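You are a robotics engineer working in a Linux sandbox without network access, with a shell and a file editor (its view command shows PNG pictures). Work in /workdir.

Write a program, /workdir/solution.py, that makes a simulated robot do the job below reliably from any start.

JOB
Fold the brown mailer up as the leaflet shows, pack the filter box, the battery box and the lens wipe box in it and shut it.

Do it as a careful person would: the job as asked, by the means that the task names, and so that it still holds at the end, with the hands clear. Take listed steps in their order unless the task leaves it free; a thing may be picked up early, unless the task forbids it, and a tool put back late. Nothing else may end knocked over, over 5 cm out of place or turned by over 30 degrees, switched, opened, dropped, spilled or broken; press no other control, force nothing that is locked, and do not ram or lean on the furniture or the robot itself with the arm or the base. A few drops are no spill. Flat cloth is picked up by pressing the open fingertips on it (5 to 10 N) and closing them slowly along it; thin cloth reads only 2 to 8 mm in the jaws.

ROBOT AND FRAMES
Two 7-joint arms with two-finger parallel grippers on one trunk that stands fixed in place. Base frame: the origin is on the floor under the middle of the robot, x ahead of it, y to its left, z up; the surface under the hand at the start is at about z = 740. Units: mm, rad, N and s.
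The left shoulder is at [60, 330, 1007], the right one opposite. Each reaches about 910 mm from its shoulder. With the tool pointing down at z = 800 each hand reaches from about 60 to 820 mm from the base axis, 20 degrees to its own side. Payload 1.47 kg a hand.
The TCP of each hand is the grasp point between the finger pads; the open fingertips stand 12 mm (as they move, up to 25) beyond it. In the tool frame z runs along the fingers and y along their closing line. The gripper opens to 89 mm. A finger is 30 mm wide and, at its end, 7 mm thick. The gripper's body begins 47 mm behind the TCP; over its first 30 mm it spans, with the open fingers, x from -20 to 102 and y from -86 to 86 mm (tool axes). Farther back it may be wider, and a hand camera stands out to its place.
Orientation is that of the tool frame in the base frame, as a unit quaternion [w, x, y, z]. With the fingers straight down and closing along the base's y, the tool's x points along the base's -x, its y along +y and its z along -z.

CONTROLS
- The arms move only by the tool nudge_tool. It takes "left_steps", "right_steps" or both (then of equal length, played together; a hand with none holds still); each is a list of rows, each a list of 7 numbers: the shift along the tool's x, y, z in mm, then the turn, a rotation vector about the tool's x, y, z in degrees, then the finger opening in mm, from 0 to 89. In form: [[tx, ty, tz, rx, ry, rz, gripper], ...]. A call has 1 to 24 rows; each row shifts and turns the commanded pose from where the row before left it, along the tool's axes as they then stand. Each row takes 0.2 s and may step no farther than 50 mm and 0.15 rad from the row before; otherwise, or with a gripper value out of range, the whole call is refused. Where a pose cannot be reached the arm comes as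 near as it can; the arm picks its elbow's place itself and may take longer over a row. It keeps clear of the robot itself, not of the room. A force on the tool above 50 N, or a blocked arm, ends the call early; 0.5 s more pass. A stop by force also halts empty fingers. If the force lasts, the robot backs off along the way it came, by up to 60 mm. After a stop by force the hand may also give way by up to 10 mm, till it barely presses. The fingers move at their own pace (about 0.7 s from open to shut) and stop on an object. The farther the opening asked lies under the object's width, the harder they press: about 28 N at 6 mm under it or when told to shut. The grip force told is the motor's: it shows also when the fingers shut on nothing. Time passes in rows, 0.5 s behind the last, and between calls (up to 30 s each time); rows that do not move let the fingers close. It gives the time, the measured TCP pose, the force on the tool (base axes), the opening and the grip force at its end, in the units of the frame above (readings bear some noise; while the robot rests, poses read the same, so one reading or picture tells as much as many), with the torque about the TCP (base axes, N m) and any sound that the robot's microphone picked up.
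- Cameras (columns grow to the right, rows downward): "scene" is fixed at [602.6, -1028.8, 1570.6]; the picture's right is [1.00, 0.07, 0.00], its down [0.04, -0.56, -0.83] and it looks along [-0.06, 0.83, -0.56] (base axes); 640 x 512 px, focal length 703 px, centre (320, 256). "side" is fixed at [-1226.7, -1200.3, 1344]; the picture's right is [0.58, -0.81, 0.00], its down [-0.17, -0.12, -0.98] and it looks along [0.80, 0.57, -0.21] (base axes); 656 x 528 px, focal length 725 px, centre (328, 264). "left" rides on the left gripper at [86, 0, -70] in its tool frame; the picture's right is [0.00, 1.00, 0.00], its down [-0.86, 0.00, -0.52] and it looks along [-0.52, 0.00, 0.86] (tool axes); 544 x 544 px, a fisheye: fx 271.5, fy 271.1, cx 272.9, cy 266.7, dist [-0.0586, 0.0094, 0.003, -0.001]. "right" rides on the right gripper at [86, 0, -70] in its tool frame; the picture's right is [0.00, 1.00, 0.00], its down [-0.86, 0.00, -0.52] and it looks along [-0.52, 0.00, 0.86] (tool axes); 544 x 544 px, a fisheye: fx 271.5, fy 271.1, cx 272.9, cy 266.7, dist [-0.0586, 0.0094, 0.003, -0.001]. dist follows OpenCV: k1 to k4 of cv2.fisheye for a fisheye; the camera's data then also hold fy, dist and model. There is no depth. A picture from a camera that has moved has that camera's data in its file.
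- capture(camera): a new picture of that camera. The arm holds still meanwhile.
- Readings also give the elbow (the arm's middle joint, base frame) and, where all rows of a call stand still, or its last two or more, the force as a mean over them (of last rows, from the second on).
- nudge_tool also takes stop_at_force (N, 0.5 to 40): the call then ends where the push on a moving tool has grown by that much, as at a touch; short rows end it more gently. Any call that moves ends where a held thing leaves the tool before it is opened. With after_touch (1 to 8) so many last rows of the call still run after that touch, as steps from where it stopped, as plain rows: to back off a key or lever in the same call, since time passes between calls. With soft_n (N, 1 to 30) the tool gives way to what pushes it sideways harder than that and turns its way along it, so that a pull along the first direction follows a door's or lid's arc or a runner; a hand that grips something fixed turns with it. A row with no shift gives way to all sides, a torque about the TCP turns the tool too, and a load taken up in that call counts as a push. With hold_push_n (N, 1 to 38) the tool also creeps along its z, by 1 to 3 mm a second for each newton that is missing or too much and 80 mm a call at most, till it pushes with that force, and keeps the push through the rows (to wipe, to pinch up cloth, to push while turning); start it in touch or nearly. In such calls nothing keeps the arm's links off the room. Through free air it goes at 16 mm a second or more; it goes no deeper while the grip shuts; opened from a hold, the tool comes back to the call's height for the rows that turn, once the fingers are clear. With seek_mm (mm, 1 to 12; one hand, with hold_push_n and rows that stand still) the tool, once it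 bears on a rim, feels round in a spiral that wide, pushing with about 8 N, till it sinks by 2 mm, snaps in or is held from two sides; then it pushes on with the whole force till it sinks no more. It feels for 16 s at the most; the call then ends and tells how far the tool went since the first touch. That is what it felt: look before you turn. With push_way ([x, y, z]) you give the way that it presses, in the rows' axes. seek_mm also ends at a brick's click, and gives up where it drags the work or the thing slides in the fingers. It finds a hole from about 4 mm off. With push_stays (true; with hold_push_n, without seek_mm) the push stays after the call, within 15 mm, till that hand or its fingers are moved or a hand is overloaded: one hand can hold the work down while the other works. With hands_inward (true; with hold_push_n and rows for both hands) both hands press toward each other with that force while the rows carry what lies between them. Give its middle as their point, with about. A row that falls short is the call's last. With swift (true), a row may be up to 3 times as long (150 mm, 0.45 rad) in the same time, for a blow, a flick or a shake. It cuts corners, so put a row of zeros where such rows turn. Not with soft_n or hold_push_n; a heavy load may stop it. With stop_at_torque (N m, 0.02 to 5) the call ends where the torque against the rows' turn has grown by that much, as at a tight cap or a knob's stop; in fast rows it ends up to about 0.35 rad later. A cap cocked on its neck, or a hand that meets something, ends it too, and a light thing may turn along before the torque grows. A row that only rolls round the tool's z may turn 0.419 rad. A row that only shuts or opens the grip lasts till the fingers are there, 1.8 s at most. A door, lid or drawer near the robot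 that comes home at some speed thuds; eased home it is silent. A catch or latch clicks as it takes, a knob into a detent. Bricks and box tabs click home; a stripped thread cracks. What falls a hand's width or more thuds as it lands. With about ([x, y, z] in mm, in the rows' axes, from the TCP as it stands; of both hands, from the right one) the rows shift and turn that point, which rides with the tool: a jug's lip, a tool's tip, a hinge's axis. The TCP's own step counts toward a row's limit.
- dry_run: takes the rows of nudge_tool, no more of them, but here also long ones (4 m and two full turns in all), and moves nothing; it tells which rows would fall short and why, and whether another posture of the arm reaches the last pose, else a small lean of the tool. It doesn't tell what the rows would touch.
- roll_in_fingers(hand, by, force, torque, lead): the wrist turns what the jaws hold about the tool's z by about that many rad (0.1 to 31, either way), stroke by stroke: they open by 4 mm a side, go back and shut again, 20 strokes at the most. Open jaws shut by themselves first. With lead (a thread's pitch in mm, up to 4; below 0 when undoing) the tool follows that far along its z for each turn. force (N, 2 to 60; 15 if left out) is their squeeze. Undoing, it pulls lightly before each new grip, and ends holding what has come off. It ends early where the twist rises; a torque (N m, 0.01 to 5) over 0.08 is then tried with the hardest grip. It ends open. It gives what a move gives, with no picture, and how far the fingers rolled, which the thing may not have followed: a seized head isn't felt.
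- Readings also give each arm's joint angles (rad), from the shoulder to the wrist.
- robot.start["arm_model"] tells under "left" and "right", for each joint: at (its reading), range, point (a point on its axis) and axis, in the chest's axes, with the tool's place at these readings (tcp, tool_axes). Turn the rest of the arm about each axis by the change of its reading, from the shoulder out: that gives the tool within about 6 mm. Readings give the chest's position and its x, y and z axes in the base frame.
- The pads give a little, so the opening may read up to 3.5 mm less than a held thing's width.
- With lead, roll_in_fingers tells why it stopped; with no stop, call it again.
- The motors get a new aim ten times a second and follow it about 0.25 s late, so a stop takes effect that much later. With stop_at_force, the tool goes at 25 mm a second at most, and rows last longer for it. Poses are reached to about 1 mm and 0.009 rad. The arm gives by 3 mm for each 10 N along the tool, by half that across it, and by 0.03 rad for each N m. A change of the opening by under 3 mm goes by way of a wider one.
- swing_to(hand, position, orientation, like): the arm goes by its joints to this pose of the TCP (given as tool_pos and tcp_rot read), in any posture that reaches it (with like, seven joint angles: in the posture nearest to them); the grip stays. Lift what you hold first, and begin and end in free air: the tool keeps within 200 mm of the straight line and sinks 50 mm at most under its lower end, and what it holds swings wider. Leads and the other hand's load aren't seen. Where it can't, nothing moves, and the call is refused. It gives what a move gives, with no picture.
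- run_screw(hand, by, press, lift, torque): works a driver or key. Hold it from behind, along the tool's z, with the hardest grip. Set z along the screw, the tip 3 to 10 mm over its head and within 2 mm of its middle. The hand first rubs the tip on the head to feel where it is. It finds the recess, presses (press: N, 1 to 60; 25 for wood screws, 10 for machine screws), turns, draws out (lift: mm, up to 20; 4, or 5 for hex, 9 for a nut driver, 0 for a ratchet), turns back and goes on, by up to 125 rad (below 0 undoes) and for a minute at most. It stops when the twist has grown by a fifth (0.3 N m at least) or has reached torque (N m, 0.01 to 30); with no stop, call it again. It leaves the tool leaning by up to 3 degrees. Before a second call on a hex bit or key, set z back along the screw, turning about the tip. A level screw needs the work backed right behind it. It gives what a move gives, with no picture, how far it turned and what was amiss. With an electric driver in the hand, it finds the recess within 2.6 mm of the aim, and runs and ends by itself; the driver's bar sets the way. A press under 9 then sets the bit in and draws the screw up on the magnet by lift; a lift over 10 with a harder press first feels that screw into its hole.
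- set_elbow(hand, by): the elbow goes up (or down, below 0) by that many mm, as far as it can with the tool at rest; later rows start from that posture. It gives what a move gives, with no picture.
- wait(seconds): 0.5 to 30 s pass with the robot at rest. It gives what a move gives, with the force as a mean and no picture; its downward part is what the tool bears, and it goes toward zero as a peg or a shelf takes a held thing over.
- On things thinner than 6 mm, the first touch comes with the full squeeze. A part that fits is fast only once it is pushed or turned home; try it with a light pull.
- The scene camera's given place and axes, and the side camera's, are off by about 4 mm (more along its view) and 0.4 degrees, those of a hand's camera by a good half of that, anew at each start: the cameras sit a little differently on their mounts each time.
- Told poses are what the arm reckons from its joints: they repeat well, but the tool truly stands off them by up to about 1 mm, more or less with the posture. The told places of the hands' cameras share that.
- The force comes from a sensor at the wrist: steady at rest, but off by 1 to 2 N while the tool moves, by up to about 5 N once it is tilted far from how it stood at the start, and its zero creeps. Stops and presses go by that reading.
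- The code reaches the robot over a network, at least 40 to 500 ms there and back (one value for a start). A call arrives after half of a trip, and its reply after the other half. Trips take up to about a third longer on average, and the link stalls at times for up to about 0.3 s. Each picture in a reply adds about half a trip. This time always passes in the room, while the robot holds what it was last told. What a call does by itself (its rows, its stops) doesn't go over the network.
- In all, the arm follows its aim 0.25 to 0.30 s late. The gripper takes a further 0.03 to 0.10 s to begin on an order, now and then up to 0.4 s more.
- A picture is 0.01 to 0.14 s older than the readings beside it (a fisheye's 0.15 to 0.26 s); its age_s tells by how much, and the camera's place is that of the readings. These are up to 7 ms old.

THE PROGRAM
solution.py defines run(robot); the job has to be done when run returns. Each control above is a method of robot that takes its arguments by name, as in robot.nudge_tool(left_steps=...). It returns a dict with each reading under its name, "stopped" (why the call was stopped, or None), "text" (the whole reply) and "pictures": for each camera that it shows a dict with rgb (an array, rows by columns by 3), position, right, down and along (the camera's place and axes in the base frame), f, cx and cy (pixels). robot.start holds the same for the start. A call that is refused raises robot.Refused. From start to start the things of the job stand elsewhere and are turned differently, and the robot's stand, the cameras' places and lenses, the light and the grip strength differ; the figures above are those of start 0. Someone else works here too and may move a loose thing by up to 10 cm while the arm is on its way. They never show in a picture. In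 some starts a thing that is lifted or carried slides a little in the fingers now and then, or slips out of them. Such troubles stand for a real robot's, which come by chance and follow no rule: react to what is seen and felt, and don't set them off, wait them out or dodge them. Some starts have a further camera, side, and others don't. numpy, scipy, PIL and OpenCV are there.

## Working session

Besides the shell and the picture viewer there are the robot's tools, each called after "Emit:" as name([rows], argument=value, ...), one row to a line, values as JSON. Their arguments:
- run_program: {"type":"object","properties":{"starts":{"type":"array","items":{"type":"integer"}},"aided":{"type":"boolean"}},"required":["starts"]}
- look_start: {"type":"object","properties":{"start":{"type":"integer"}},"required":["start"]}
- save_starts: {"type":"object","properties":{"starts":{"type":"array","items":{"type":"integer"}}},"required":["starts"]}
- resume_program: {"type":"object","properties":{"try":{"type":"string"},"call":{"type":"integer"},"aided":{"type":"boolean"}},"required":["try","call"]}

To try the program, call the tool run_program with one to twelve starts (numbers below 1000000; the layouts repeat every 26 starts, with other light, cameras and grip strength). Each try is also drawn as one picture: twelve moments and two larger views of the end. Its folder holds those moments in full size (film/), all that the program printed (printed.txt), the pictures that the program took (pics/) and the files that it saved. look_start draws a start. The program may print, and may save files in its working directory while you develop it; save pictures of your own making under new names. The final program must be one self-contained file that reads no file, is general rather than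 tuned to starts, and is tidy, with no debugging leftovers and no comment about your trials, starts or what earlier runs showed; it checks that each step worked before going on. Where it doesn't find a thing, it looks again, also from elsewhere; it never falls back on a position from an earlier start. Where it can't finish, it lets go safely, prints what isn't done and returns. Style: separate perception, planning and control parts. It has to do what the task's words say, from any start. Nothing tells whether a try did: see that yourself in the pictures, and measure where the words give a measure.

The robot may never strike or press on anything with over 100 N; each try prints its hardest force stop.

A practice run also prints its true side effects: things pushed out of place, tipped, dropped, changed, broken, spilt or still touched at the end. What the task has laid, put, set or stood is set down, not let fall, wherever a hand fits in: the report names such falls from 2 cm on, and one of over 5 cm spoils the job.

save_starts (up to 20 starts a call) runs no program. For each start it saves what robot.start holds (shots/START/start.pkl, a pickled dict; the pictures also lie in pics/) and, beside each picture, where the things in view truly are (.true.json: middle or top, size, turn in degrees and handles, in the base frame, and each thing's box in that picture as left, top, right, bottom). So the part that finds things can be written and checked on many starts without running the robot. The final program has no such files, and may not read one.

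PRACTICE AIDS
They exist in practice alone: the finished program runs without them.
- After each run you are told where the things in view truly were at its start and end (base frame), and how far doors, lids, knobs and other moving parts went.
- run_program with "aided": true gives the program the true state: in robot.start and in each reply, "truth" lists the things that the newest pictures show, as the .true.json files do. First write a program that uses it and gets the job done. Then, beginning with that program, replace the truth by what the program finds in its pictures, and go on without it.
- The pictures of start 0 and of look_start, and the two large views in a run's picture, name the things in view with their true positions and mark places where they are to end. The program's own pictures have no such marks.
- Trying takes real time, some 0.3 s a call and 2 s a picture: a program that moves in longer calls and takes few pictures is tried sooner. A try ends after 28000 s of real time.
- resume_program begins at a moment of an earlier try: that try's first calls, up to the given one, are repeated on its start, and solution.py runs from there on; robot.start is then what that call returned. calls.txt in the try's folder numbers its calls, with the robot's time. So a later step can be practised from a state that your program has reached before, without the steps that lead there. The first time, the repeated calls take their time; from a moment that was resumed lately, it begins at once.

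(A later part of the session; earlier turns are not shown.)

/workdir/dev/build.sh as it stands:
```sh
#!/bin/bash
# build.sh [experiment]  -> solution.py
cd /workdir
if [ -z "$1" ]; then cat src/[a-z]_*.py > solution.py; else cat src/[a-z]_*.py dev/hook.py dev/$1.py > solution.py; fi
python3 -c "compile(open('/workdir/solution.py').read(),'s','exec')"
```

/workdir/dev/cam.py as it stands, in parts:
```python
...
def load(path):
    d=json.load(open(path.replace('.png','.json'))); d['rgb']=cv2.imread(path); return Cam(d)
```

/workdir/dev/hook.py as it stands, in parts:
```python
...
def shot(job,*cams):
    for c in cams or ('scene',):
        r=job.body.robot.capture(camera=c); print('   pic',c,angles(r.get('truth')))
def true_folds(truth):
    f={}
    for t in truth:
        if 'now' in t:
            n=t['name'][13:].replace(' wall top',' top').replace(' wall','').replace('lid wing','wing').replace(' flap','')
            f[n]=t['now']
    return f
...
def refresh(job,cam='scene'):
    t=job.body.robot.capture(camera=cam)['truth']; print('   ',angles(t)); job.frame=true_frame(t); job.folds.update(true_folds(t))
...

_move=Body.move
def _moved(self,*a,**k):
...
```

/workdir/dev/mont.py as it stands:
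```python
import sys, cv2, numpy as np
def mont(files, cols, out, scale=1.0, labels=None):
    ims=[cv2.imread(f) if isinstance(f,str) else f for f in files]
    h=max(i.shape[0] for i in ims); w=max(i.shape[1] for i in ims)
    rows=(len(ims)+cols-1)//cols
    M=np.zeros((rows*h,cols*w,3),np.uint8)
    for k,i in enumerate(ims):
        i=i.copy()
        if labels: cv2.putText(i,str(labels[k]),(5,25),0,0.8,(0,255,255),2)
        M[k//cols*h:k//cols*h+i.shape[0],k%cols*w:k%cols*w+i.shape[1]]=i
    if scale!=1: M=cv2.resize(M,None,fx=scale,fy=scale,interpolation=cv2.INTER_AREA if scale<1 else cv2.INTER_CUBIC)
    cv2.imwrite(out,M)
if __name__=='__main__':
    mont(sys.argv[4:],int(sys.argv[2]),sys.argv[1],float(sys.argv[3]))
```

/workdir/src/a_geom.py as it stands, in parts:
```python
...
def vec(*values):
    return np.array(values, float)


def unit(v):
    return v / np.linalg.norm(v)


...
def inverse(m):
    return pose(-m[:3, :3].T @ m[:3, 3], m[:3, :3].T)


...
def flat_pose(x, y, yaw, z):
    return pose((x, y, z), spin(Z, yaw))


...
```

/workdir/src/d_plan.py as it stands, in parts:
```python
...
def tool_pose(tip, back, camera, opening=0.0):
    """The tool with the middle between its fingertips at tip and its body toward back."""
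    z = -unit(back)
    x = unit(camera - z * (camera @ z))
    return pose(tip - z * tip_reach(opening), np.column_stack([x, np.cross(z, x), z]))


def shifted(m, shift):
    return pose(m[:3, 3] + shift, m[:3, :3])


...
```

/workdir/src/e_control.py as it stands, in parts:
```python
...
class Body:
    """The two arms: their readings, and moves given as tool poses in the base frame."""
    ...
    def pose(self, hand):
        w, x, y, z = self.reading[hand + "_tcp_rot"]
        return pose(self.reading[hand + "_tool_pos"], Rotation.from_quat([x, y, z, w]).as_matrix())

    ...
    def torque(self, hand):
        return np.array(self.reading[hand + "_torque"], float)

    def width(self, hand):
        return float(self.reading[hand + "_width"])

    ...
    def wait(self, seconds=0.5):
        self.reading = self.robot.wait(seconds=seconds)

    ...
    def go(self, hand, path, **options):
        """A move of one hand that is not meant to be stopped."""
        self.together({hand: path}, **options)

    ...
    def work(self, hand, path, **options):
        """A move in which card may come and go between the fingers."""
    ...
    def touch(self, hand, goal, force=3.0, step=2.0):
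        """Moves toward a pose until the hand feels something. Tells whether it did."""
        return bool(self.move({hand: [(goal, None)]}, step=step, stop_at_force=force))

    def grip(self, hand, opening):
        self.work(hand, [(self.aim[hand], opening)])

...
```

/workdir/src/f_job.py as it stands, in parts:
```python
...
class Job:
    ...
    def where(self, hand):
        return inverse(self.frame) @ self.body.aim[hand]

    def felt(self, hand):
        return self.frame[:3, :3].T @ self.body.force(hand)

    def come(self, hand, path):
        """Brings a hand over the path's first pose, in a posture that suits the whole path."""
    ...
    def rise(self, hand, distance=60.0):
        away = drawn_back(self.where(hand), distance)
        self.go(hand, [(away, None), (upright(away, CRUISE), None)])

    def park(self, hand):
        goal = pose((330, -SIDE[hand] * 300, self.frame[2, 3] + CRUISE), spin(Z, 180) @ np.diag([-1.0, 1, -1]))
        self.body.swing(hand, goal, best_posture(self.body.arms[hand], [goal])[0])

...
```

```bash
cd /workdir && python3 - <<'EOF'
import json,glob
d=json.load(open('shots/8/pics/000_scene.true.json'))
print(type(d), list(d)[:5] if isinstance(d,dict) else '')
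L=d if isinstance(d,list) else [v for v in d.values() if isinstance(v,list)][0]
for t in L: print({k:v for k,v in t.items() if k not in('box',)})
EOF
python3 - <<'EOF'
import sys,glob,cv2; sys.path.insert(0,'/workdir/dev')
from mont import mont
d='/workdir/runs/040_start8/pics/'
s=cv2.imread(glob.glob(d+'*scene.png')[0])[200:360,200:360]
r=cv2.imread(glob.glob(d+'*right.png')[0]); l=cv2.imread(glob.glob(d+'*left.png')[0])
mont([cv2.convertScaleAbs(cv2.resize(i,(600,600),interpolation=cv2.INTER_CUBIC),alpha=1.6) for i in (s,r[100:460,100:460],l)],3,'/workdir/dev/m.png')
EOF
```

```text
<class 'dict'> ['time_s', 'things']
{'name': 'brown mailer', 'centre': [519.0, -3.0, 741.0], 'size': [196.0, 123.0, 3.0], 'yaw': -88.0, 'tilt': 0, 'foot_top_z': [740.0, 743.0]}
{'name': 'filter box', 'centre': [422.0, 283.0, 748.0], 'size': [54.0, 54.0, 17.0], 'yaw': 164.0, 'tilt': 0, 'foot_top_z': [740.0, 757.0]}
{'name': 'brown mailer inside', 'top': [523.0, -2.0, 743.0], 'size': [152.0, 96.0], 'yaw': -88.0}
{'name': 'battery box', 'centre': [412.0, -294.0, 751.0], 'size': [44.0, 64.0, 22.0], 'yaw': -157.0, 'tilt': 0, 'foot_top_z': [740.0, 762.0]}
{'name': 'lens wipe box', 'centre': [686.0, -254.0, 749.0], 'size': [48.0, 68.0, 18.0], 'yaw': 56.0, 'tilt': 0, 'foot_top_z': [740.0, 758.0]}
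{'name': 'brown mailer right inner wall', 'centre': [526.0, -202.0, 741.0], 'handles': [[527.0, -225.0, 741.0]], 'moves': 'turns', 'axis': [-1.0, -0.04, 0.0], 'pivot': [525.0, -171.0, 741.0], 'now': 0.0, 'shut_open': [90.0, 0.0]}
{'name': 'brown mailer right wall top', 'centre': [525.0, -167.0, 741.0], 'moves': 'turns', 'axis': [-1.0, -0.04, 0.0], 'pivot': [525.0, -164.0, 741.0], 'now': 0.0, 'shut_open': [90.0, 0.0]}
{'name': 'brown mailer right front ear', 'centre': [432.0, -128.0, 741.0], 'handles': [[437.0, -150.0, 741.0]], 'moves': 'turns', 'axis': [-1.0, -0.04, 0.0], 'pivot': [429.0, -101.0, 741.0], 'now': -0.0, 'shut_open': [90.0, 0.0]}
{'name': 'brown mailer right outer wall', 'centre': [524.0, -133.0, 741.0], 'moves': 'turns', 'axis': [-1.0, -0.04, 0.0], 'pivot': [523.0, -101.0, 741.0], 'now': 0.0, 'shut_open': [90.0, 0.0]}
{'name': 'brown mailer right back ear', 'centre': [615.0, -122.0, 741.0], 'handles': [[612.0, -144.0, 741.0]], 'moves': 'turns', 'axis': [-1.0, -0.04, 0.0], 'pivot': [616.0, -94.0, 741.0], 'now': 0.0, 'shut_open': [90.0, 0.0]}
{'name': 'brown mailer left front ear', 'centre': [423.0, 116.0, 741.0], 'handles': [[426.0, 139.0, 741.0]], 'moves': 'turns', 'axis': [1.0, 0.04, 0.0], 'pivot': [422.0, 89.0, 741.0], 'now': -0.0, 'shut_open': [90.0, 0.0]}
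{'name': 'brown mailer front wall', 'centre': [426.0, -6.0, 741.0], 'moves': 'turns', 'axis': [-0.04, 1.0, 0.0], 'pivot': [458.0, -5.0, 741.0], 'now': 0.0, 'shut_open': [90.0, 0.0]}
{'name': 'brown mailer left outer wall', 'centre': [515.0, 127.0, 741.0], 'moves': 'turns', 'axis': [1.0, 0.04, 0.0], 'pivot': [516.0, 96.0, 741.0], 'now': 0.0, 'shut_open': [90.0, 0.0]}
{'name': 'brown mailer left wall top', 'centre': [513.0, 162.0, 741.0], 'moves': 'turns', 'axis': [1.0, 0.04, 0.0], 'pivot': [513.0, 159.0, 741.0], 'now': 0.0, 'shut_open': [90.0, 0.0]}
{'name': 'brown mailer left inner wall', 'centre': [512.0, 196.0, 741.0], 'handles': [[511.0, 220.0, 741.0]], 'moves': 'turns', 'axis': [1.0, 0.04, 0.0], 'pivot': [513.0, 165.0, 741.0], 'now': 0.0, 'shut_open': [90.0, 0.0]}
{'name': 'brown mailer right lid wing', 'centre': [708.0, -106.0, 741.0], 'handles': [[722.0, -128.0, 741.0]], 'moves': 'turns', 'axis': [-1.0, -0.04, 0.0], 'pivot': [705.0, -83.0, 741.0], 'now': 0.0, 'shut_open': [90.0, 0.0]}
```

View /workdir/dev/m.png

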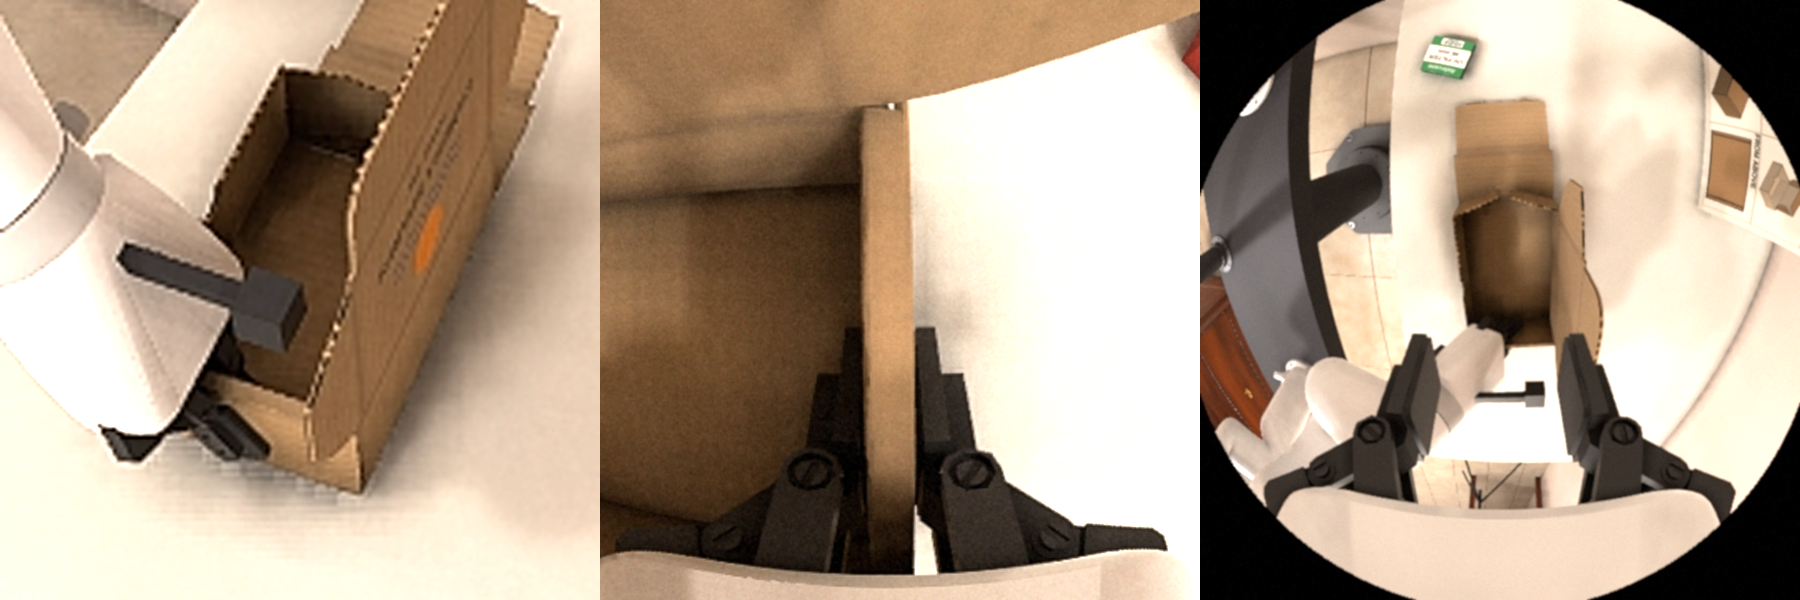

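```bash
cd /workdir && python3 - <<'EOF'
p='dev/hook.py'; s=open(p).read()
i=s.index('_move=Body.move')
s=s[:i]+'''_STD=('time','chest','truth','left_tool_pos','right_tool_pos','left_tcp_rot','right_tcp_rot','left_force','right_force','left_mean','right_mean','left_torque','right_torque','left_width','right_width','left_finger','right_finger','left_joint','right_joint','left_elbow','right_elbow','left_still','right_still','left joints allow','right joints allow')
class _Spy:
    def __init__(s,r): s._r=r; s.start=r.start; s.Refused=r.Refused
    def __getattr__(s,n):
        f=getattr(s._r,n)
        def g(*a,**k):
            r=f(*a,**k)
            if n!='capture':
                for l in r['text'].split('\\n'):
                    if l.strip() and not l.startswith(_STD) and 'stop_at_force' not in k: print('   >>',l[:150])
            return r
        return g
_init=Body.__init__
def _inited(self,robot): _init(self,_Spy(robot))
Body.__init__=_inited
'''
open(p,'w').write(s)
EOF
tail -9 runs/040_start8/calls.txt | tr '\n' ';'
cat > dev/x2.py <<'EOF'
def run(robot):
    job=Job(robot); job.frame=flat_pose(520,-9,-83,740); b=job.body
    b.opening['left']=50; b.opening['right']=6.5; h='right'
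    def n(t): job.note(t,b.width(h),b.reading[h+'_finger_force'],job.felt(h),job.frame[:3,:3].T@b.torque(h)*100,(inverse(job.frame)@b.pose(h))[:3,3],job.felt('left')[2])
    try:
        n('start')
        for w in (12,15,18):
            b.grip(h,w); n('open'); b.wait(1); n('wait')
        b.grip(h,0); n('shut'); b.wait(2); n('wait')
        b.grip(h,30); n('open')
        for i in range(5):
            b.work(h,[(shifted(b.aim[h],5*Z),None)],step=2.5); n('up')
        shot(job,'right')
    except Trouble as e: print('TROUBLE',e); shot(job)
EOF
dev/build.sh x2
```

```text
168 355.3 s nudge_tool;169 357.6 s nudge_tool;170 359.1 s wait;171 360.7 s wait;172 362.2 s wait;173 363.8 s wait;174 363.8 s capture;175 363.9 s capture;176 364.0 s capture;
```

Emit:
resume_program(try="040_start8", call=170, aided=true)

```text
start 8: the program ran to its end; ended at 380 s after 15 calls; force stops 0; side effects: spares box right side is still touched; spares box right inner is still touched; picture: runs/041_start8/film.png
truly, at the start (base frame, mm): brown mailer middle [519.0, -3.0, 741.0], turned -88.0 degrees; filter box middle [422.0, 283.0, 748.0], turned 164.0 degrees; brown mailer inside top [523.0, -2.0, 743.0], turned -88.0 degrees; battery box middle [412.0, -294.0, 751.0], turned -157.0 degrees; lens wipe box middle [686.0, -254.0, 749.0], turned 56.0 degrees; brown mailer right inner wall middle [526.0, -202.0, 741.0], turned to 0.0 degrees (shut 90.0, open 0.0); brown mailer right wall top middle [525.0, -167.0, 741.0], turned to 0.0 degrees (shut 90.0, open 0.0); brown mailer right front ear middle [432.0, -128.0, 741.0], turned to -0.0 degrees (shut 90.0, open 0.0); brown mailer right outer wall middle [524.0, -133.0, 741.0], turned to 0.0 degrees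 (shut 90.0, open 0.0); brown mailer right back ear middle [615.0, -122.0, 741.0], turned to 0.0 degrees (shut 90.0, open 0.0); brown mailer left front ear middle [423.0, 116.0, 741.0], turned to -0.0 degrees (shut 90.0, open 0.0); brown mailer front wall middle [426.0, -6.0, 741.0], turned to 0.0 degrees (shut 90.0, open 0.0); brown mailer left outer wall middle [515.0, 127.0, 741.0], turned to 0.0 degrees (shut 90.0, open 0.0); brown mailer left wall top middle [513.0, 162.0, 741.0], turned to 0.0 degrees (shut 90.0, open 0.0); brown mailer left inner wall middle [512.0, 196.0, 741.0], turned to 0.0 degrees (shut 90.0, open 0.0); brown mailer right lid wing middle [708.0, -106.0, 741.0], turned to 0.0 degrees (shut 90.0, open 0.0)
truly, at the end (base frame, mm): brown mailer middle [520.0, -19.0, 742.0], turned -83.0 degrees; filter box middle [422.0, 283.0, 748.0], turned 164.0 degrees; brown mailer inside top [524.0, -19.0, 743.0], turned -83.0 degrees; battery box middle [412.0, -294.0, 751.0], turned -157.0 degrees; lens wipe box middle [686.0, -254.0, 749.0], turned 56.0 degrees; brown mailer right inner wall middle [529.0, -100.0, 781.0], turned to 105.1 degrees (shut 90.0, open 0.0); brown mailer right outer wall middle [531.0, -117.0, 774.0], turned to 88.9 degrees (shut 90.0, open 0.0); brown mailer right wall top middle [531.0, -115.0, 807.0], turned to 53.2 degrees (shut 90.0, open 0.0); brown mailer right front ear middle [493.0, -118.0, 776.0], turned to 89.4 degrees (shut 90.0, open 0.0); brown mailer right back ear middle [569.0, -109.0, 776.0], turned to 89.4 degrees (shut 90.0, open 0.0); brown mailer front wall middle [455.0, -26.0, 773.0], turned to 82.4 degrees (shut 90.0, open 0.0); brown mailer back wall middle [585.0, -11.0, 773.0], turned to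 82.4 degrees (shut 90.0, open 0.0); brown mailer right lid wing middle [612.0, -119.0, 865.0], turned to -1.3 degrees (shut 90.0, open 0.0); brown mailer lid middle [598.0, -10.0, 863.0], turned to -1.1 degrees (shut 90.0, open 0.0); brown mailer tuck flap middle [612.0, -8.0, 950.0], turned to -0.0 degrees (shut 90.0, open 0.0); brown mailer left front ear middle [469.0, 79.0, 775.0], turned to 73.2 degrees (shut 90.0, open 0.0)
truly, parts that move: brown mailer right inner wall turns from 90 (shut) to 0 (open) degrees: 0 at the start, 0 to 115.3 on the way, 105.1 at the end; brown mailer right wall top turns from 90 (shut) to 0 (open) degrees: 0 at the start, 0 to 70 on the way, 53.2 at the end; brown mailer right front ear turns from 90 (shut) to 0 (open) degrees: -0 at the start, -0 to 91 on the way, 89.4 at the end; brown mailer right outer wall turns from 90 (shut) to 0 (open) degrees: 0 at the start, 0 to 90.5 on the way, 88.9 at the end; brown mailer right back ear turns from 90 (shut) to 0 (open) degrees: 0 at the start, 0 to 89.4 on the way, 89.4 at the end; brown mailer left front ear turns from 90 (shut) to 0 (open) degrees: -0 at the start, -0 to 80.1 on the way, 73.2 at the end; brown mailer front wall turns from 90 (shut) to 0 (open) degrees: 0 at the start, 0 to 91.3 on the way, 82.4 at the end; brown mailer left outer wall turns from 90 (shut) to 0 (open) degrees: 0 at the start, 0 to 0.4 on the way, 0.4 at the end
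359.1 start 9.9 11.0 [ 6.6 -5.5 38. ] [-83.1 -20.    9. ] [95.7 -7.7 38. ] 0.3 | Lbe=76 Lfe=73 Rfe=90 Rin=110 Rlidw=-1 Rout=90 Rtop=70 b=91 f=91 lid=-1 ~520,-10,742_y-83
361.8 open 11.9 0.8 [0.  1.  1.3] [-10.6  12.4   4. ] [95.3 -7.9 39. ] 0.2 | Rin=112 Rtop=66 b=87 f=83 ~521,-10,741_y-83
363.4 wait 11.9 0.5 [0.1 1.  1.5] [-13.4  13.7   4. ] [95.3 -7.9 39. ] 0.1 |
364.7 open 15.2 0.7 [0.8 1.3 0.7] [-12.1  16.6   7. ] [95.3 -8.1 39.2] 0.1 | Rtop=64 b=83
366.3 wait 15.2 0.3 [0.5 1.4 0.6] [-15.4  14.    5. ] [95.3 -8.1 39.2] 0.3 |
367.6 open 18.2 0.2 [0.1 1.2 3. ] [-19.7  11.5   2. ] [95.6 -8.1 39.1] 0.5 | Rin=111
369.1 wait 18.2 0.1 [0.2 0.9 3. ] [-16.5  13.1   3. ] [95.6 -8.1 39.1] 0.4 |
370.1 shut 9.2 27.8 [-0.4  0.6  3.8] [-30.4  -1.3  -1. ] [95.8 -7.6 39. ] 0.2 | Rin=115 Rtop=65 ~521,-9,743_y-83 t1
372.7 wait 9.2 28.0 [-0.1  0.4  3.6] [-27.    1.3   2. ] [95.8 -7.5 39. ] 0.4 | Rtop=64 ~521,-9,743_y-83 t1
374.5 open 30.4 0.1 [0.3 0.6 2.1] [-14.9   9.9   1. ] [96.7 -8.3 39.8] 0.5 | Rin=109 Rtop=60 b=82 f=82 ~521,-10,741_y-83
375.5 up 30.4 0.2 [ 4.7 -0.4 31. ] [-132.3   30.3   16. ] [95.7 -8.2 38.4] 0.4 | Rfe=91 Rin=103 Rtop=65 b=83 f=83
376.4 up 30.4 0.2 [ 1.7  3.  20.6] [-103.6   17.8    9. ] [95.7 -8.2 38.4] 0.3 | Rin=102 Rtop=67 ~521,-10,742_y-83
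377.4 up 30.4 0.0 [ 1.   3.1 11.3] [-60.9  12.5   4. ] [96.  -8.5 38.7] 0.0 | Rin=101
378.4 up 30.4 0.9 [1.5 2.  3.9] [-28.8  19.7   7. ] [ 95.8 -10.1  39.3] 0.0 | Rin=102 ~521,-10,743_y-83 t2
379.4 up 30.4 0.2 [ 0.7  0.9 -1.1] [-8.6 12.1  1. ] [ 95.  -10.9  43.2] 0.1 | Rfe=89 Rin=105 Rout=89 Rtop=53 b=82 f=82 ~520,-19,742_y-84
   pic right Lfe=73 Rbe=89 Rfe=89 Rin=105 Rlidw=-1 Rout=89 Rtop=53 b=82 f=82 lid=-1 ~520,-19,742 y-83
```

```bash
cd /workdir && tail -3 runs/041_start8/calls.txt | tr '\n' ';'
cat > dev/x2.py <<'EOF'
def run(robot):
    job=Job(robot); job.frame=flat_pose(520,-19,-83,740); b=job.body
    b.opening['left']=50; b.opening['right']=30; h='right'
    def n(t): job.note(t,b.width(h),job.felt(h),job.frame[:3,:3].T@b.torque(h)*100,(inverse(job.frame)@b.pose(h))[:3,3])
    try:
        b.grip(h,45); job.rise(h); job.park('left'); refresh(job)
        p=tool_pose(vec(94,-10,72),Z,X)
        job.come(h,[(p,0)]); job.go(h,[(shifted(p,10*Z),0)]); n('over')
        b.touch(h,job.frame@shifted(p,-8*Z),3); n('touch')
        inward = unit((b.arms[h].points[0] - b.aim[h][:3, 3]) * (1, 1, 0))
        for i in range(14):
            b.work(h,[(shifted(b.aim[h],4.5*(0.27*inward-0.5*Z)),None)],step=1.3); n('down')
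            if job.felt(h)[2]>40: break
        b.wait(4); n('wait')
        shot(job,'scene','right')
    except Trouble as e: print('TROUBLE',e); shot(job)
EOF
dev/build.sh x2
```

```text
183 378.4 s nudge_tool;184 379.4 s nudge_tool;185 379.4 s capture;
```

Emit:
resume_program(try="041_start8", call=184, aided=true)

```text
start 8: the program ran to its end; ended at 392 s after 7 calls; force stops 1, the hardest at 50 N; side effects: spares box front is still touched; picture: runs/042_start8/film.png
truly, at the start (base frame, mm): brown mailer middle [519.0, -3.0, 741.0], turned -88.0 degrees; filter box middle [422.0, 283.0, 748.0], turned 164.0 degrees; brown mailer inside top [523.0, -2.0, 743.0], turned -88.0 degrees; battery box middle [412.0, -294.0, 751.0], turned -157.0 degrees; lens wipe box middle [686.0, -254.0, 749.0], turned 56.0 degrees; brown mailer right inner wall middle [526.0, -202.0, 741.0], turned to 0.0 degrees (shut 90.0, open 0.0); brown mailer right wall top middle [525.0, -167.0, 741.0], turned to 0.0 degrees (shut 90.0, open 0.0); brown mailer right front ear middle [432.0, -128.0, 741.0], turned to -0.0 degrees (shut 90.0, open 0.0); brown mailer right outer wall middle [524.0, -133.0, 741.0], turned to 0.0 degrees (shut 90.0, open 0.0); brown mailer right back ear middle [615.0, -122.0, 741.0], turned to 0.0 degrees (shut 90.0, open 0.0); brown mailer left front ear middle [423.0, 116.0, 741.0], turned to -0.0 degrees (shut 90.0, open 0.0); brown mailer front wall middle [426.0, -6.0, 741.0], turned to 0.0 degrees (shut 90.0, open 0.0); brown mailer left outer wall middle [515.0, 127.0, 741.0], turned to 0.0 degrees (shut 90.0, open 0.0); brown mailer left wall top middle [513.0, 162.0, 741.0], turned to 0.0 degrees (shut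 90.0, open 0.0); brown mailer left inner wall middle [512.0, 196.0, 741.0], turned to 0.0 degrees (shut 90.0, open 0.0); brown mailer right lid wing middle [708.0, -106.0, 741.0], turned to 0.0 degrees (shut 90.0, open 0.0)
truly, at the end (base frame, mm): brown mailer middle [444.0, -30.0, 802.0], turned -87.0 degrees; filter box middle [422.0, 283.0, 748.0], turned 164.0 degrees; brown mailer inside top [446.0, -29.0, 798.0], turned -87.0 degrees; battery box middle [412.0, -294.0, 751.0], turned -157.0 degrees; lens wipe box middle [686.0, -254.0, 749.0], turned 56.0 degrees; brown mailer right front ear middle [472.0, -124.0, 840.0], turned to 88.4 degrees (shut 90.0, open 0.0); brown mailer right outer wall middle [476.0, -146.0, 807.0], turned to 52.0 degrees (shut 90.0, open 0.0); brown mailer right inner wall middle [515.0, -133.0, 814.0], turned to 74.7 degrees (shut 90.0, open 0.0); brown mailer right wall top middle [504.0, -163.0, 812.0], turned to 35.3 degrees (shut 90.0, open 0.0); brown mailer front wall middle [463.0, -28.0, 867.0], turned to 92.2 degrees (shut 90.0, open 0.0); brown mailer back wall middle [487.0, -27.0, 742.0], turned to 79.2 degrees (shut 90.0, open 0.0); brown mailer right lid wing middle [586.0, -132.0, 742.0], turned to 0.8 degrees (shut 90.0, open 0.0); brown mailer left front ear middle [460.0, 74.0, 841.0], turned to 73.2 degrees (shut 90.0, open 0.0); brown mailer lid middle [578.0, -21.0, 742.0], turned to -0.0 degrees (shut 90.0, open 0.0); brown mailer left back ear middle [480.0, 75.0, 768.0], turned to 75.5 degrees (shut 90.0, open 0.0); brown mailer left outer wall middle [436.0, 100.0, 802.0], turned to -0.8 degrees (shut 90.0, open 0.0)
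truly, parts that move: brown mailer right inner wall turns from 90 (shut) to 0 (open) degrees: 0 at the start, 0 to 115.3 on the way, 74.7 at the end; brown mailer right wall top turns from 90 (shut) to 0 (open) degrees: 0 at the start, 0 to 70 on the way, 35.3 at the end; brown mailer right front ear turns from 90 (shut) to 0 (open) degrees: -0 at the start, -0 to 91 on the way, 88.4 at the end; brown mailer right outer wall turns from 90 (shut) to 0 (open) degrees: 0 at the start, 0 to 90.5 on the way, 52 at the end; brown mailer right back ear turns from 90 (shut) to 0 (open) degrees: 0 at the start, 0 to 0 on the way, 0 at the end; brown mailer left front ear turns from 90 (shut) to 0 (open) degrees: -0 at the start, -0 to 80.1 on the way, 73.2 at the end; brown mailer front wall turns from 90 (shut) to 0 (open) degrees: 0 at the start, 0 to 92.2 on the way, 92.2 at the end; brown mailer left outer wall turns from 90 (shut) to 0 (open) degrees: 0 at the start, -0.8 to 1.3 on the way, -0.8 at the end
    Lfe=73 Lin=1 Lout=1 Ltop=1 Rfe=86 Rin=75 Rout=53 Rtop=35 b=79 f=81 ~444,-30,802 y-87 t79
   >> stops so far: 1, the hardest at 50 N
   >> stopped in row 6 (right hand): the force on the tool passed its limit at 50 N (the readings are from after the stop); the commanded pose is now the me
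TROUBLE a move was stopped: stopped in row 6 (right hand): the force on the tool passed its limit at 50 N (the readings are from after the stop); the commanded pose is now the measured one
   pic scene Lbe=76 Lfe=73 Rfe=88 Rin=75 Rout=52 Rtop=35 b=79 f=92 ~444,-30,802 y-87 t79
```

```bash
cd /workdir
sed -i "s/b.grip(h,45); job.rise(h); job.park('left'); refresh(job)/job.hold_floor('left'); b.grip(h,60); job.rise(h); refresh(job)/" dev/x2.py && dev/build.sh x2
```

```text
(no output)
```

Emit:
resume_program(try="041_start8", call=184, aided=true)

```text
start 8: the program ran to its end; ended at 419 s after 28 calls; force stops 0; side effects: spares box is still touched; spares box right inner is still touched; picture: runs/043_start8/film.png
truly, at the start (base frame, mm): brown mailer middle [519.0, -3.0, 741.0], turned -88.0 degrees; filter box middle [422.0, 283.0, 748.0], turned 164.0 degrees; brown mailer inside top [523.0, -2.0, 743.0], turned -88.0 degrees; battery box middle [412.0, -294.0, 751.0], turned -157.0 degrees; lens wipe box middle [686.0, -254.0, 749.0], turned 56.0 degrees; brown mailer right inner wall middle [526.0, -202.0, 741.0], turned to 0.0 degrees (shut 90.0, open 0.0); brown mailer right wall top middle [525.0, -167.0, 741.0], turned to 0.0 degrees (shut 90.0, open 0.0); brown mailer right front ear middle [432.0, -128.0, 741.0], turned to -0.0 degrees (shut 90.0, open 0.0); brown mailer right outer wall middle [524.0, -133.0, 741.0], turned to 0.0 degrees (shut 90.0, open 0.0); brown mailer right back ear middle [615.0, -122.0, 741.0], turned to 0.0 degrees (shut 90.0, open 0.0); brown mailer left front ear middle [423.0, 116.0, 741.0], turned to -0.0 degrees (shut 90.0, open 0.0); brown mailer front wall middle [426.0,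 -6.0, 741.0], turned to 0.0 degrees (shut 90.0, open 0.0); brown mailer left outer wall middle [515.0, 127.0, 741.0], turned to 0.0 degrees (shut 90.0, open 0.0); brown mailer left wall top middle [513.0, 162.0, 741.0], turned to 0.0 degrees (shut 90.0, open 0.0); brown mailer left inner wall middle [512.0, 196.0, 741.0], turned to 0.0 degrees (shut 90.0, open 0.0); brown mailer right lid wing middle [708.0, -106.0, 741.0], turned to 0.0 degrees (shut 90.0, open 0.0)
truly, at the end (base frame, mm): brown mailer middle [518.0, -22.0, 741.0], turned -86.0 degrees; filter box middle [422.0, 283.0, 748.0], turned 164.0 degrees; brown mailer inside top [522.0, -21.0, 743.0], turned -86.0 degrees; battery box middle [412.0, -294.0, 751.0], turned -157.0 degrees; lens wipe box middle [686.0, -254.0, 749.0], turned 56.0 degrees; brown mailer right inner wall middle [526.0, -123.0, 805.0], turned to 89.0 degrees (shut 90.0, open 0.0); brown mailer right wall top middle [528.0, -154.0, 798.0], turned to 27.0 degrees (shut 90.0, open 0.0); brown mailer right front ear middle [487.0, -120.0, 775.0], turned to 89.0 degrees (shut 90.0, open 0.0); brown mailer left front ear middle [470.0, 78.0, 775.0], turned to 73.2 degrees (shut 90.0, open 0.0); brown mailer left back ear middle [550.0, 83.0, 776.0], turned to 75.4 degrees (shut 90.0, open 0.0); brown mailer right outer wall middle [527.0, -137.0, 768.0], turned to 57.2 degrees (shut 90.0, open 0.0); brown mailer right back ear middle [564.0, -110.0, 776.0], turned to 95.7 degrees (shut 90.0, open 0.0); brown mailer front wall middle [452.0, -27.0, 772.0], turned to 82.0 degrees (shut 90.0, open 0.0); brown mailer back wall middle [584.0, -16.0, 773.0], turned to 80.9 degrees (shut 90.0, open 0.0); brown mailer left outer wall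 middle [507.0, 108.0, 742.0], turned to 0.1 degrees (shut 90.0, open 0.0); brown mailer right lid wing middle [608.0, -125.0, 864.0], turned to -1.3 degrees (shut 90.0, open 0.0)
truly, parts that move: brown mailer right inner wall turns from 90 (shut) to 0 (open) degrees: 0 at the start, 0 to 105.2 on the way, 89 at the end; brown mailer right wall top turns from 90 (shut) to 0 (open) degrees: 0 at the start, 0 to 53.3 on the way, 27 at the end; brown mailer right front ear turns from 90 (shut) to 0 (open) degrees: -0 at the start, -0 to 89 on the way, 89 at the end; brown mailer right outer wall turns from 90 (shut) to 0 (open) degrees: 0 at the start, 0 to 89 on the way, 57.2 at the end; brown mailer right back ear turns from 90 (shut) to 0 (open) degrees: 0 at the start, 0 to 95.7 on the way, 95.7 at the end; brown mailer left front ear turns from 90 (shut) to 0 (open) degrees: -0 at the start, -0 to 73.2 on the way, 73.2 at the end; brown mailer front wall turns from 90 (shut) to 0 (open) degrees: 0 at the start, 0 to 82.4 on the way, 82 at the end; brown mailer left outer wall turns from 90 (shut) to 0 (open) degrees: 0 at the start, 0 to 0.2 on the way, 0.1 at the end
385.9 touched [ 2.  -0.2  0.2] | Lbe=76 Lfe=73 Rbe=89 Rin=105 Rlidw=-1 Rout=89 Rtop=53 b=82 f=82 ~520,-19,742_y-83
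388.9 held [ 1.8 -0.6 -0.7] [-3.5  1.3 24.8] | ~520,-19,741_y-83
    Lbe=76 Lfe=73 Llidw=-1 Rbe=82 Rin=77 b=76 f=80 ~518,-21,741 y-85
399.2 over 0.0 [-0.5  0.5  0.1] [-8.5 -6.3  0. ] [ 94.7 -10.2 106.3] | Rbe=82 Rin=77 Rout=52 Rtop=36 b=76 f=80 ~518,-21,741_y-85
400.9 touch 0.0 [-0.1  0.3 -0.2] [-5.1 -0.6  1. ] [ 95.  -10.1  99.4] | Rbe=83 Rout=53
401.9 down 0.0 [-0.3  1.1  2.5] [ 0.2  2.  -1. ] [ 94.9 -10.5  99.3] | Lbe=75 Rout=52
402.9 down 0.0 [-0.6  2.1  4.8] [-2.3  8.2 -3. ] [ 94.5 -11.1  98.9] | Rbe=84 Rout=53
403.9 down 0.0 [-1.5  1.7  7.7] [-3.3  9.3 -4. ] [ 94.1 -11.3  98.5] | Rbe=85 Rout=54
404.9 down 0.0 [-2.1  2.2 10.3] [ 1.4 16.9 -3. ] [ 94.2 -11.4  98.2] | Rbe=86
405.8 down 0.0 [-2.9  2.  12.7] [ 2.  12.9 -4. ] [ 94.  -11.5  98. ] | Rin=78 Rtop=35
406.8 down 0.0 [-3.   3.7 13.3] [-0.5 19.1 -5. ] [ 93.9 -11.6  97.7] | Rbe=87 Rin=79 Rtop=34 b=77
407.8 down 0.0 [-3.4  3.9 16.1] [ 4.8 22.7 -6. ] [ 93.7 -11.8  97.2] | Rbe=88 Rin=80
408.8 down 0.0 [-3.9  5.1 17.9] [ 9.3 28.3 -8. ] [ 93.5 -12.3  96.7] | Rbe=89 Rin=81 Rout=55 Rtop=32
409.8 down 0.0 [-4.3  6.1 20.5] [ 4.  36.8 -9. ] [ 93.  -12.1  96.1] | Rbe=90 Rin=82 Rout=56
410.8 down 0.0 [-4.7  4.9 23.1] [ 5.9 47.7 -8. ] [ 93.  -12.3  95.7] | Rbe=91 Rin=83 Rtop=31 b=78
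411.8 down 0.0 [-4.8  6.3 24. ] [ 6.6 56.7 -9. ] [ 93.  -12.5  95.4] | Rbe=92 Rin=84 Rtop=30
412.7 down 0.0 [-5.3  6.  27.2] [ 10.7  58.3 -10. ] [ 92.7 -12.6  95. ] | Rin=86 Rtop=29
413.7 down 0.0 [-6.5  6.3 29.5] [  7.6  56.6 -12. ] [ 92.2 -13.1  94.4] | Rbe=94 Rin=87 Rout=57 Rtop=28 b=79
414.7 down 0.0 [-7.5  7.6 31.7] [  9.3  65.5 -12. ] [ 91.8 -13.2  93.9] | Rbe=95 Rin=88 Rout=58 Rtop=27
419.2 wait 0.0 [-7.3  8.  30.6] [ 10.1  62.4 -11. ] [ 92.2 -13.4  93. ] | Rbe=96 Rin=89 Rout=57 b=81 f=82 ~518,-22,741_y-86
   pic scene Lbe=75 Lfe=73 Rbe=96 Rin=89 Rlidw=-1 Rout=57 Rtop=27 b=81 f=82 ~518,-22,741 y-86
   pic right Lbe=75 Lfe=73 Rbe=96 Rfe=89 Rin=89 Rlidw=-1 Rout=57 Rtop=27 b=81 f=82 ~518,-22,741 y-86
```

```bash
cd /workdir && sed -n 153,160p runs/038_start8/calls.txt | tr '\n' ';'
cat > dev/x2.py <<'EOF'
def run(robot):
    job=Job(robot); job.frame=flat_pose(521,-10.5,-83,740); b=job.body
    b.opening['left']=28; b.opening['right']=6.5; h='right'
    def n(t): job.note(t,b.width(h),b.reading[h+'_finger_force'],job.felt(h),job.frame[:3,:3].T@b.torque(h)*100,(inverse(job.frame)@b.pose(h))[:3,3])
    try:
        n('start')
        b.work(h,[(job.frame@shifted(job.where(h),-8*X),24)],step=2); n('open')
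        b.work(h,[(shifted(b.aim[h],-8*Z),None)],step=2); n('down')
        inward = unit((b.arms[h].points[0] - b.aim[h][:3, 3]) * (1, 1, 0))
        for i in range(18):
            b.work(h,[(shifted(b.aim[h],5*(0.15*inward-0.5*Z)),None)],step=1.5)
            n('down')
            if job.felt(h)[2]>41: break
        b.wait(3); n('wait')
        shot(job,'scene','right')
    except Trouble as e: print('TROUBLE',e); shot(job)
EOF
dev/build.sh x2
```

```text
153 336.1 s nudge_tool;154 337.6 s nudge_tool;155 339.1 s nudge_tool;156 341.8 s nudge_tool;157 343.1 s nudge_tool;158 344.7 s nudge_tool;159 345.7 s nudge_tool;160 346.7 s nudge_tool;
```

Emit:
resume_program(try="038_start8", call=157, aided=true)

```text
start 8: the program ran to its end; ended at 361 s after 16 calls; force stops 0; side effects: spares box left back ear is still touched; spares box right side is still touched; spares box right roll is still touched; spares box right inner is still touched; spares box left front ear is still touched; picture: runs/044_start8/film.png
truly, at the start (base frame, mm): brown mailer middle [519.0, -3.0, 741.0], turned -88.0 degrees; filter box middle [422.0, 283.0, 748.0], turned 164.0 degrees; brown mailer inside top [523.0, -2.0, 743.0], turned -88.0 degrees; battery box middle [412.0, -294.0, 751.0], turned -157.0 degrees; lens wipe box middle [686.0, -254.0, 749.0], turned 56.0 degrees; brown mailer right inner wall middle [526.0, -202.0, 741.0], turned to 0.0 degrees (shut 90.0, open 0.0); brown mailer right wall top middle [525.0, -167.0, 741.0], turned to 0.0 degrees (shut 90.0, open 0.0); brown mailer right front ear middle [432.0, -128.0, 741.0], turned to -0.0 degrees (shut 90.0, open 0.0); brown mailer right outer wall middle [524.0, -133.0, 741.0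], turned to 0.0 degrees (shut 90.0, open 0.0); brown mailer right back ear middle [615.0, -122.0, 741.0], turned to 0.0 degrees (shut 90.0, open 0.0); brown mailer left front ear middle [423.0, 116.0, 741.0], turned to -0.0 degrees (shut 90.0, open 0.0); brown mailer front wall middle [426.0, -6.0, 741.0], turned to 0.0 degrees (shut 90.0, open 0.0); brown mailer left outer wall middle [515.0, 127.0, 741.0], turned to 0.0 degrees (shut 90.0, open 0.0); brown mailer left wall top middle [513.0, 162.0, 741.0], turned to 0.0 degrees (shut 90.0, open 0.0); brown mailer left inner wall middle [512.0, 196.0, 741.0], turned to 0.0 degrees (shut 90.0, open 0.0); brown mailer right lid wing middle [708.0, -106.0, 741.0], turned to 0.0 degrees (shut 90.0, open 0.0)
truly, at the end (base frame, mm): brown mailer middle [520.0, -9.0, 741.0], turned -82.0 degrees; filter box middle [422.0, 283.0, 748.0], turned 164.0 degrees; brown mailer inside top [524.0, -9.0, 743.0], turned -82.0 degrees; battery box middle [412.0, -294.0, 751.0], turned -157.0 degrees; lens wipe box middle [686.0, -254.0, 749.0], turned 56.0 degrees; brown mailer right inner wall middle [531.0, -92.0, 777.0], turned to 88.1 degrees (shut 90.0, open 0.0); brown mailer right outer wall middle [533.0, -107.0, 773.0], turned to 88.8 degrees (shut 90.0, open 0.0); brown mailer right wall top middle [532.0, -105.0, 805.0], turned to 76.1 degrees (shut 90.0, open 0.0); brown mailer left front ear middle [473.0, 85.0, 771.0], turned to 81.1 degrees (shut 90.0, open 0.0); brown mailer left back ear middle [540.0, 94.0, 771.0], turned to 80.3 degrees (shut 90.0, open 0.0); brown mailer left outer wall middle [503.0, 120.0, 742.0], turned to 0.4 degrees (shut 90.0, open 0.0); brown mailer left lid wing middle [564.0, 108.0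, 865.0], turned to 0.1 degrees (shut 90.0, open 0.0); brown mailer left wall top middle [498.0, 154.0, 742.0], turned to 0.1 degrees (shut 90.0, open 0.0); brown mailer front wall middle [459.0, -17.0, 773.0], turned to 91.3 degrees (shut 90.0, open 0.0); brown mailer back wall middle [580.0, -1.0, 773.0], turned to 91.3 degrees (shut 90.0, open 0.0); brown mailer right lid wing middle [594.0, -111.0, 865.0], turned to -1.5 degrees (shut 90.0, open 0.0)
truly, parts that move: brown mailer right inner wall turns from 90 (shut) to 0 (open) degrees: 0 at the start, 0 to 128 on the way, 88.1 at the end; brown mailer right wall top turns from 90 (shut) to 0 (open) degrees: 0 at the start, 0 to 76.1 on the way, 76.1 at the end; brown mailer right front ear turns from 90 (shut) to 0 (open) degrees: -0 at the start, -0 to -0 on the way, -0 at the end; brown mailer right outer wall turns from 90 (shut) to 0 (open) degrees: 0 at the start, 0 to 90.6 on the way, 88.8 at the end; brown mailer right back ear turns from 90 (shut) to 0 (open) degrees: 0 at the start, 0 to 0 on the way, 0 at the end; brown mailer left front ear turns from 90 (shut) to 0 (open) degrees: -0 at the start, -0 to 84.3 on the way, 81.1 at the end; brown mailer front wall turns from 90 (shut) to 0 (open) degrees: 0 at the start, 0 to 91.5 on the way, 91.3 at the end; brown mailer left outer wall turns from 90 (shut) to 0 (open) degrees: 0 at the start, 0 to 0.5 on the way, 0.4 at the end
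343.1 start 9.2 10.2 [ 3.7  0.1 -1.1] [-7.3 -2.1  6. ] [ 94.6 -12.   50.1] | Lbe=79 Lfe=80 Rin=121 Rlidw=-2 Rout=90 Rtop=58 f=91 ~521,-11,742_y-83
344.5 open 24.4 2.5 [3.4 1.4 0.1] [-11.4  13.5   5. ] [ 87.4 -10.8  50.8] | Rin=117 Rtop=44 b=91
345.9 down 24.4 2.3 [3.1 1.3 1.5] [-9.6  4.2  4. ] [ 87.4 -11.   43. ] | Rin=120 Rtop=42 ~521,-11,741_y-83
346.9 down 24.4 1.8 [3.6 1.4 4.9] [-17.7   3.2   4. ] [ 87.2 -10.9  41.4] | Rin=121
348.0 down 24.4 2.6 [ 2.4  3.2 10. ] [-45.4  -8.5  -2. ] [ 87.2 -10.9  41. ] | Rtop=43
349.0 down 24.8 3.2 [ 2.8  1.8 14.9] [-62.6  -9.4  -6. ] [ 87.4 -11.1  40.8] | Rin=117 Rtop=46
350.0 down 24.8 2.3 [ 2.2  2.8 19.2] [-83.3 -13.9 -10. ] [ 87.5 -11.1  40.4] | Rin=114 Rout=89 Rtop=50
351.0 down 25.1 4.0 [ 2.1  3.8 24.7] [-103.5  -22.6  -12. ] [ 87.2 -11.1  39.8] | Rin=110 Rtop=54
352.0 down 25.7 4.2 [ 2.9  2.6 28.7] [-114.1  -26.3  -13. ] [ 87.2 -11.2  39.5] | Rin=106 Rtop=58
352.9 down 26.1 6.4 [ 3.3  3.7 31.3] [-125.  -33.  -19.] [ 87.2 -11.4  39.3] | Rin=101 Rtop=62
354.5 down 26.4 7.3 [ 3.4  5.3 32.7] [-133.7  -39.   -11. ] [ 87.1 -11.3  38. ] | Rin=88 Rtop=76 ~520,-11,741_y-83
355.5 down 26.4 7.7 [ 7.3  6.6 35.6] [-138.3  -59.6   42. ] [ 86.9 -11.4  37.8] | ~520,-10,741_y-83
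356.8 down 26.4 7.9 [ 5.2  3.4 39.3] [-167.1  -56.1   39. ] [ 86.6 -11.4  37.7] | Rin=87
357.7 down 26.1 9.5 [14.1 -1.7 45.3] [-162.7  -28.4  -93. ] [ 86.  -11.   37.3] | Lbe=80 Rin=88 ~520,-9,741_y-82
361.3 wait 25.1 7.1 [13.9  0.  46. ] [-196.3  -15.2  -85. ] [ 86.1 -10.9  37.2] | Lfe=81
   pic scene Lbe=80 Lfe=81 Rin=88 Rlidw=-2 Rout=89 Rtop=76 b=91 f=91 ~520,-9,741 y-82
   pic right Lbe=80 Lfe=81 Rin=88 Rlidw=-2 Rout=89 Rtop=76 b=91 f=91 ~520,-9,741 y-82
```

```bash
cd /workdir
cat > dev/x2.py <<'EOF'
def run(robot):
    job=Job(robot); job.frame=flat_pose(521,-10.5,-83,740); b=job.body
    b.opening['left']=28; b.opening['right']=6.5; h='right'
    def n(t): job.note(t,b.width(h),b.reading[h+'_finger_force'],job.felt(h),(inverse(job.frame)@b.pose(h))[:3,3],'L',job.felt('left')[2],b.width('left'),b.pose('left')[2,3]-740)
    try:
        n('start')
        b.work(h,[(job.frame@shifted(job.where(h),-2*X),14)],step=2); n('open')
        for i in range(10):
            b.work('left',[(shifted(b.aim['left'],1.5*Z),None)],step=1); n('left up')
            f=true_folds(b.reading['truth'])
            if max(f.get('front',91),f.get('back',91))<89.8: break
        b.work(h,[(job.frame@shifted(job.where(h),2*X),6.5)],step=2); n('light')
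        b.work(h,[(shifted(b.aim[h],-10*Z),None)],step=2); n('down')
        inward = unit((b.arms[h].points[0] - b.aim[h][:3, 3]) * (1, 1, 0))
        for i in range(18):
            b.work(h,[(shifted(b.aim[h],5*(0.1*inward-0.5*Z)),None)],step=1.5)
            n('down')
            if job.felt(h)[2]>41: break
        b.wait(3); n('wait')
        shot(job,'scene','right')
    except Trouble as e: print('TROUBLE',e); shot(job)
EOF
dev/build.sh x2
```

```text
(no output)
```

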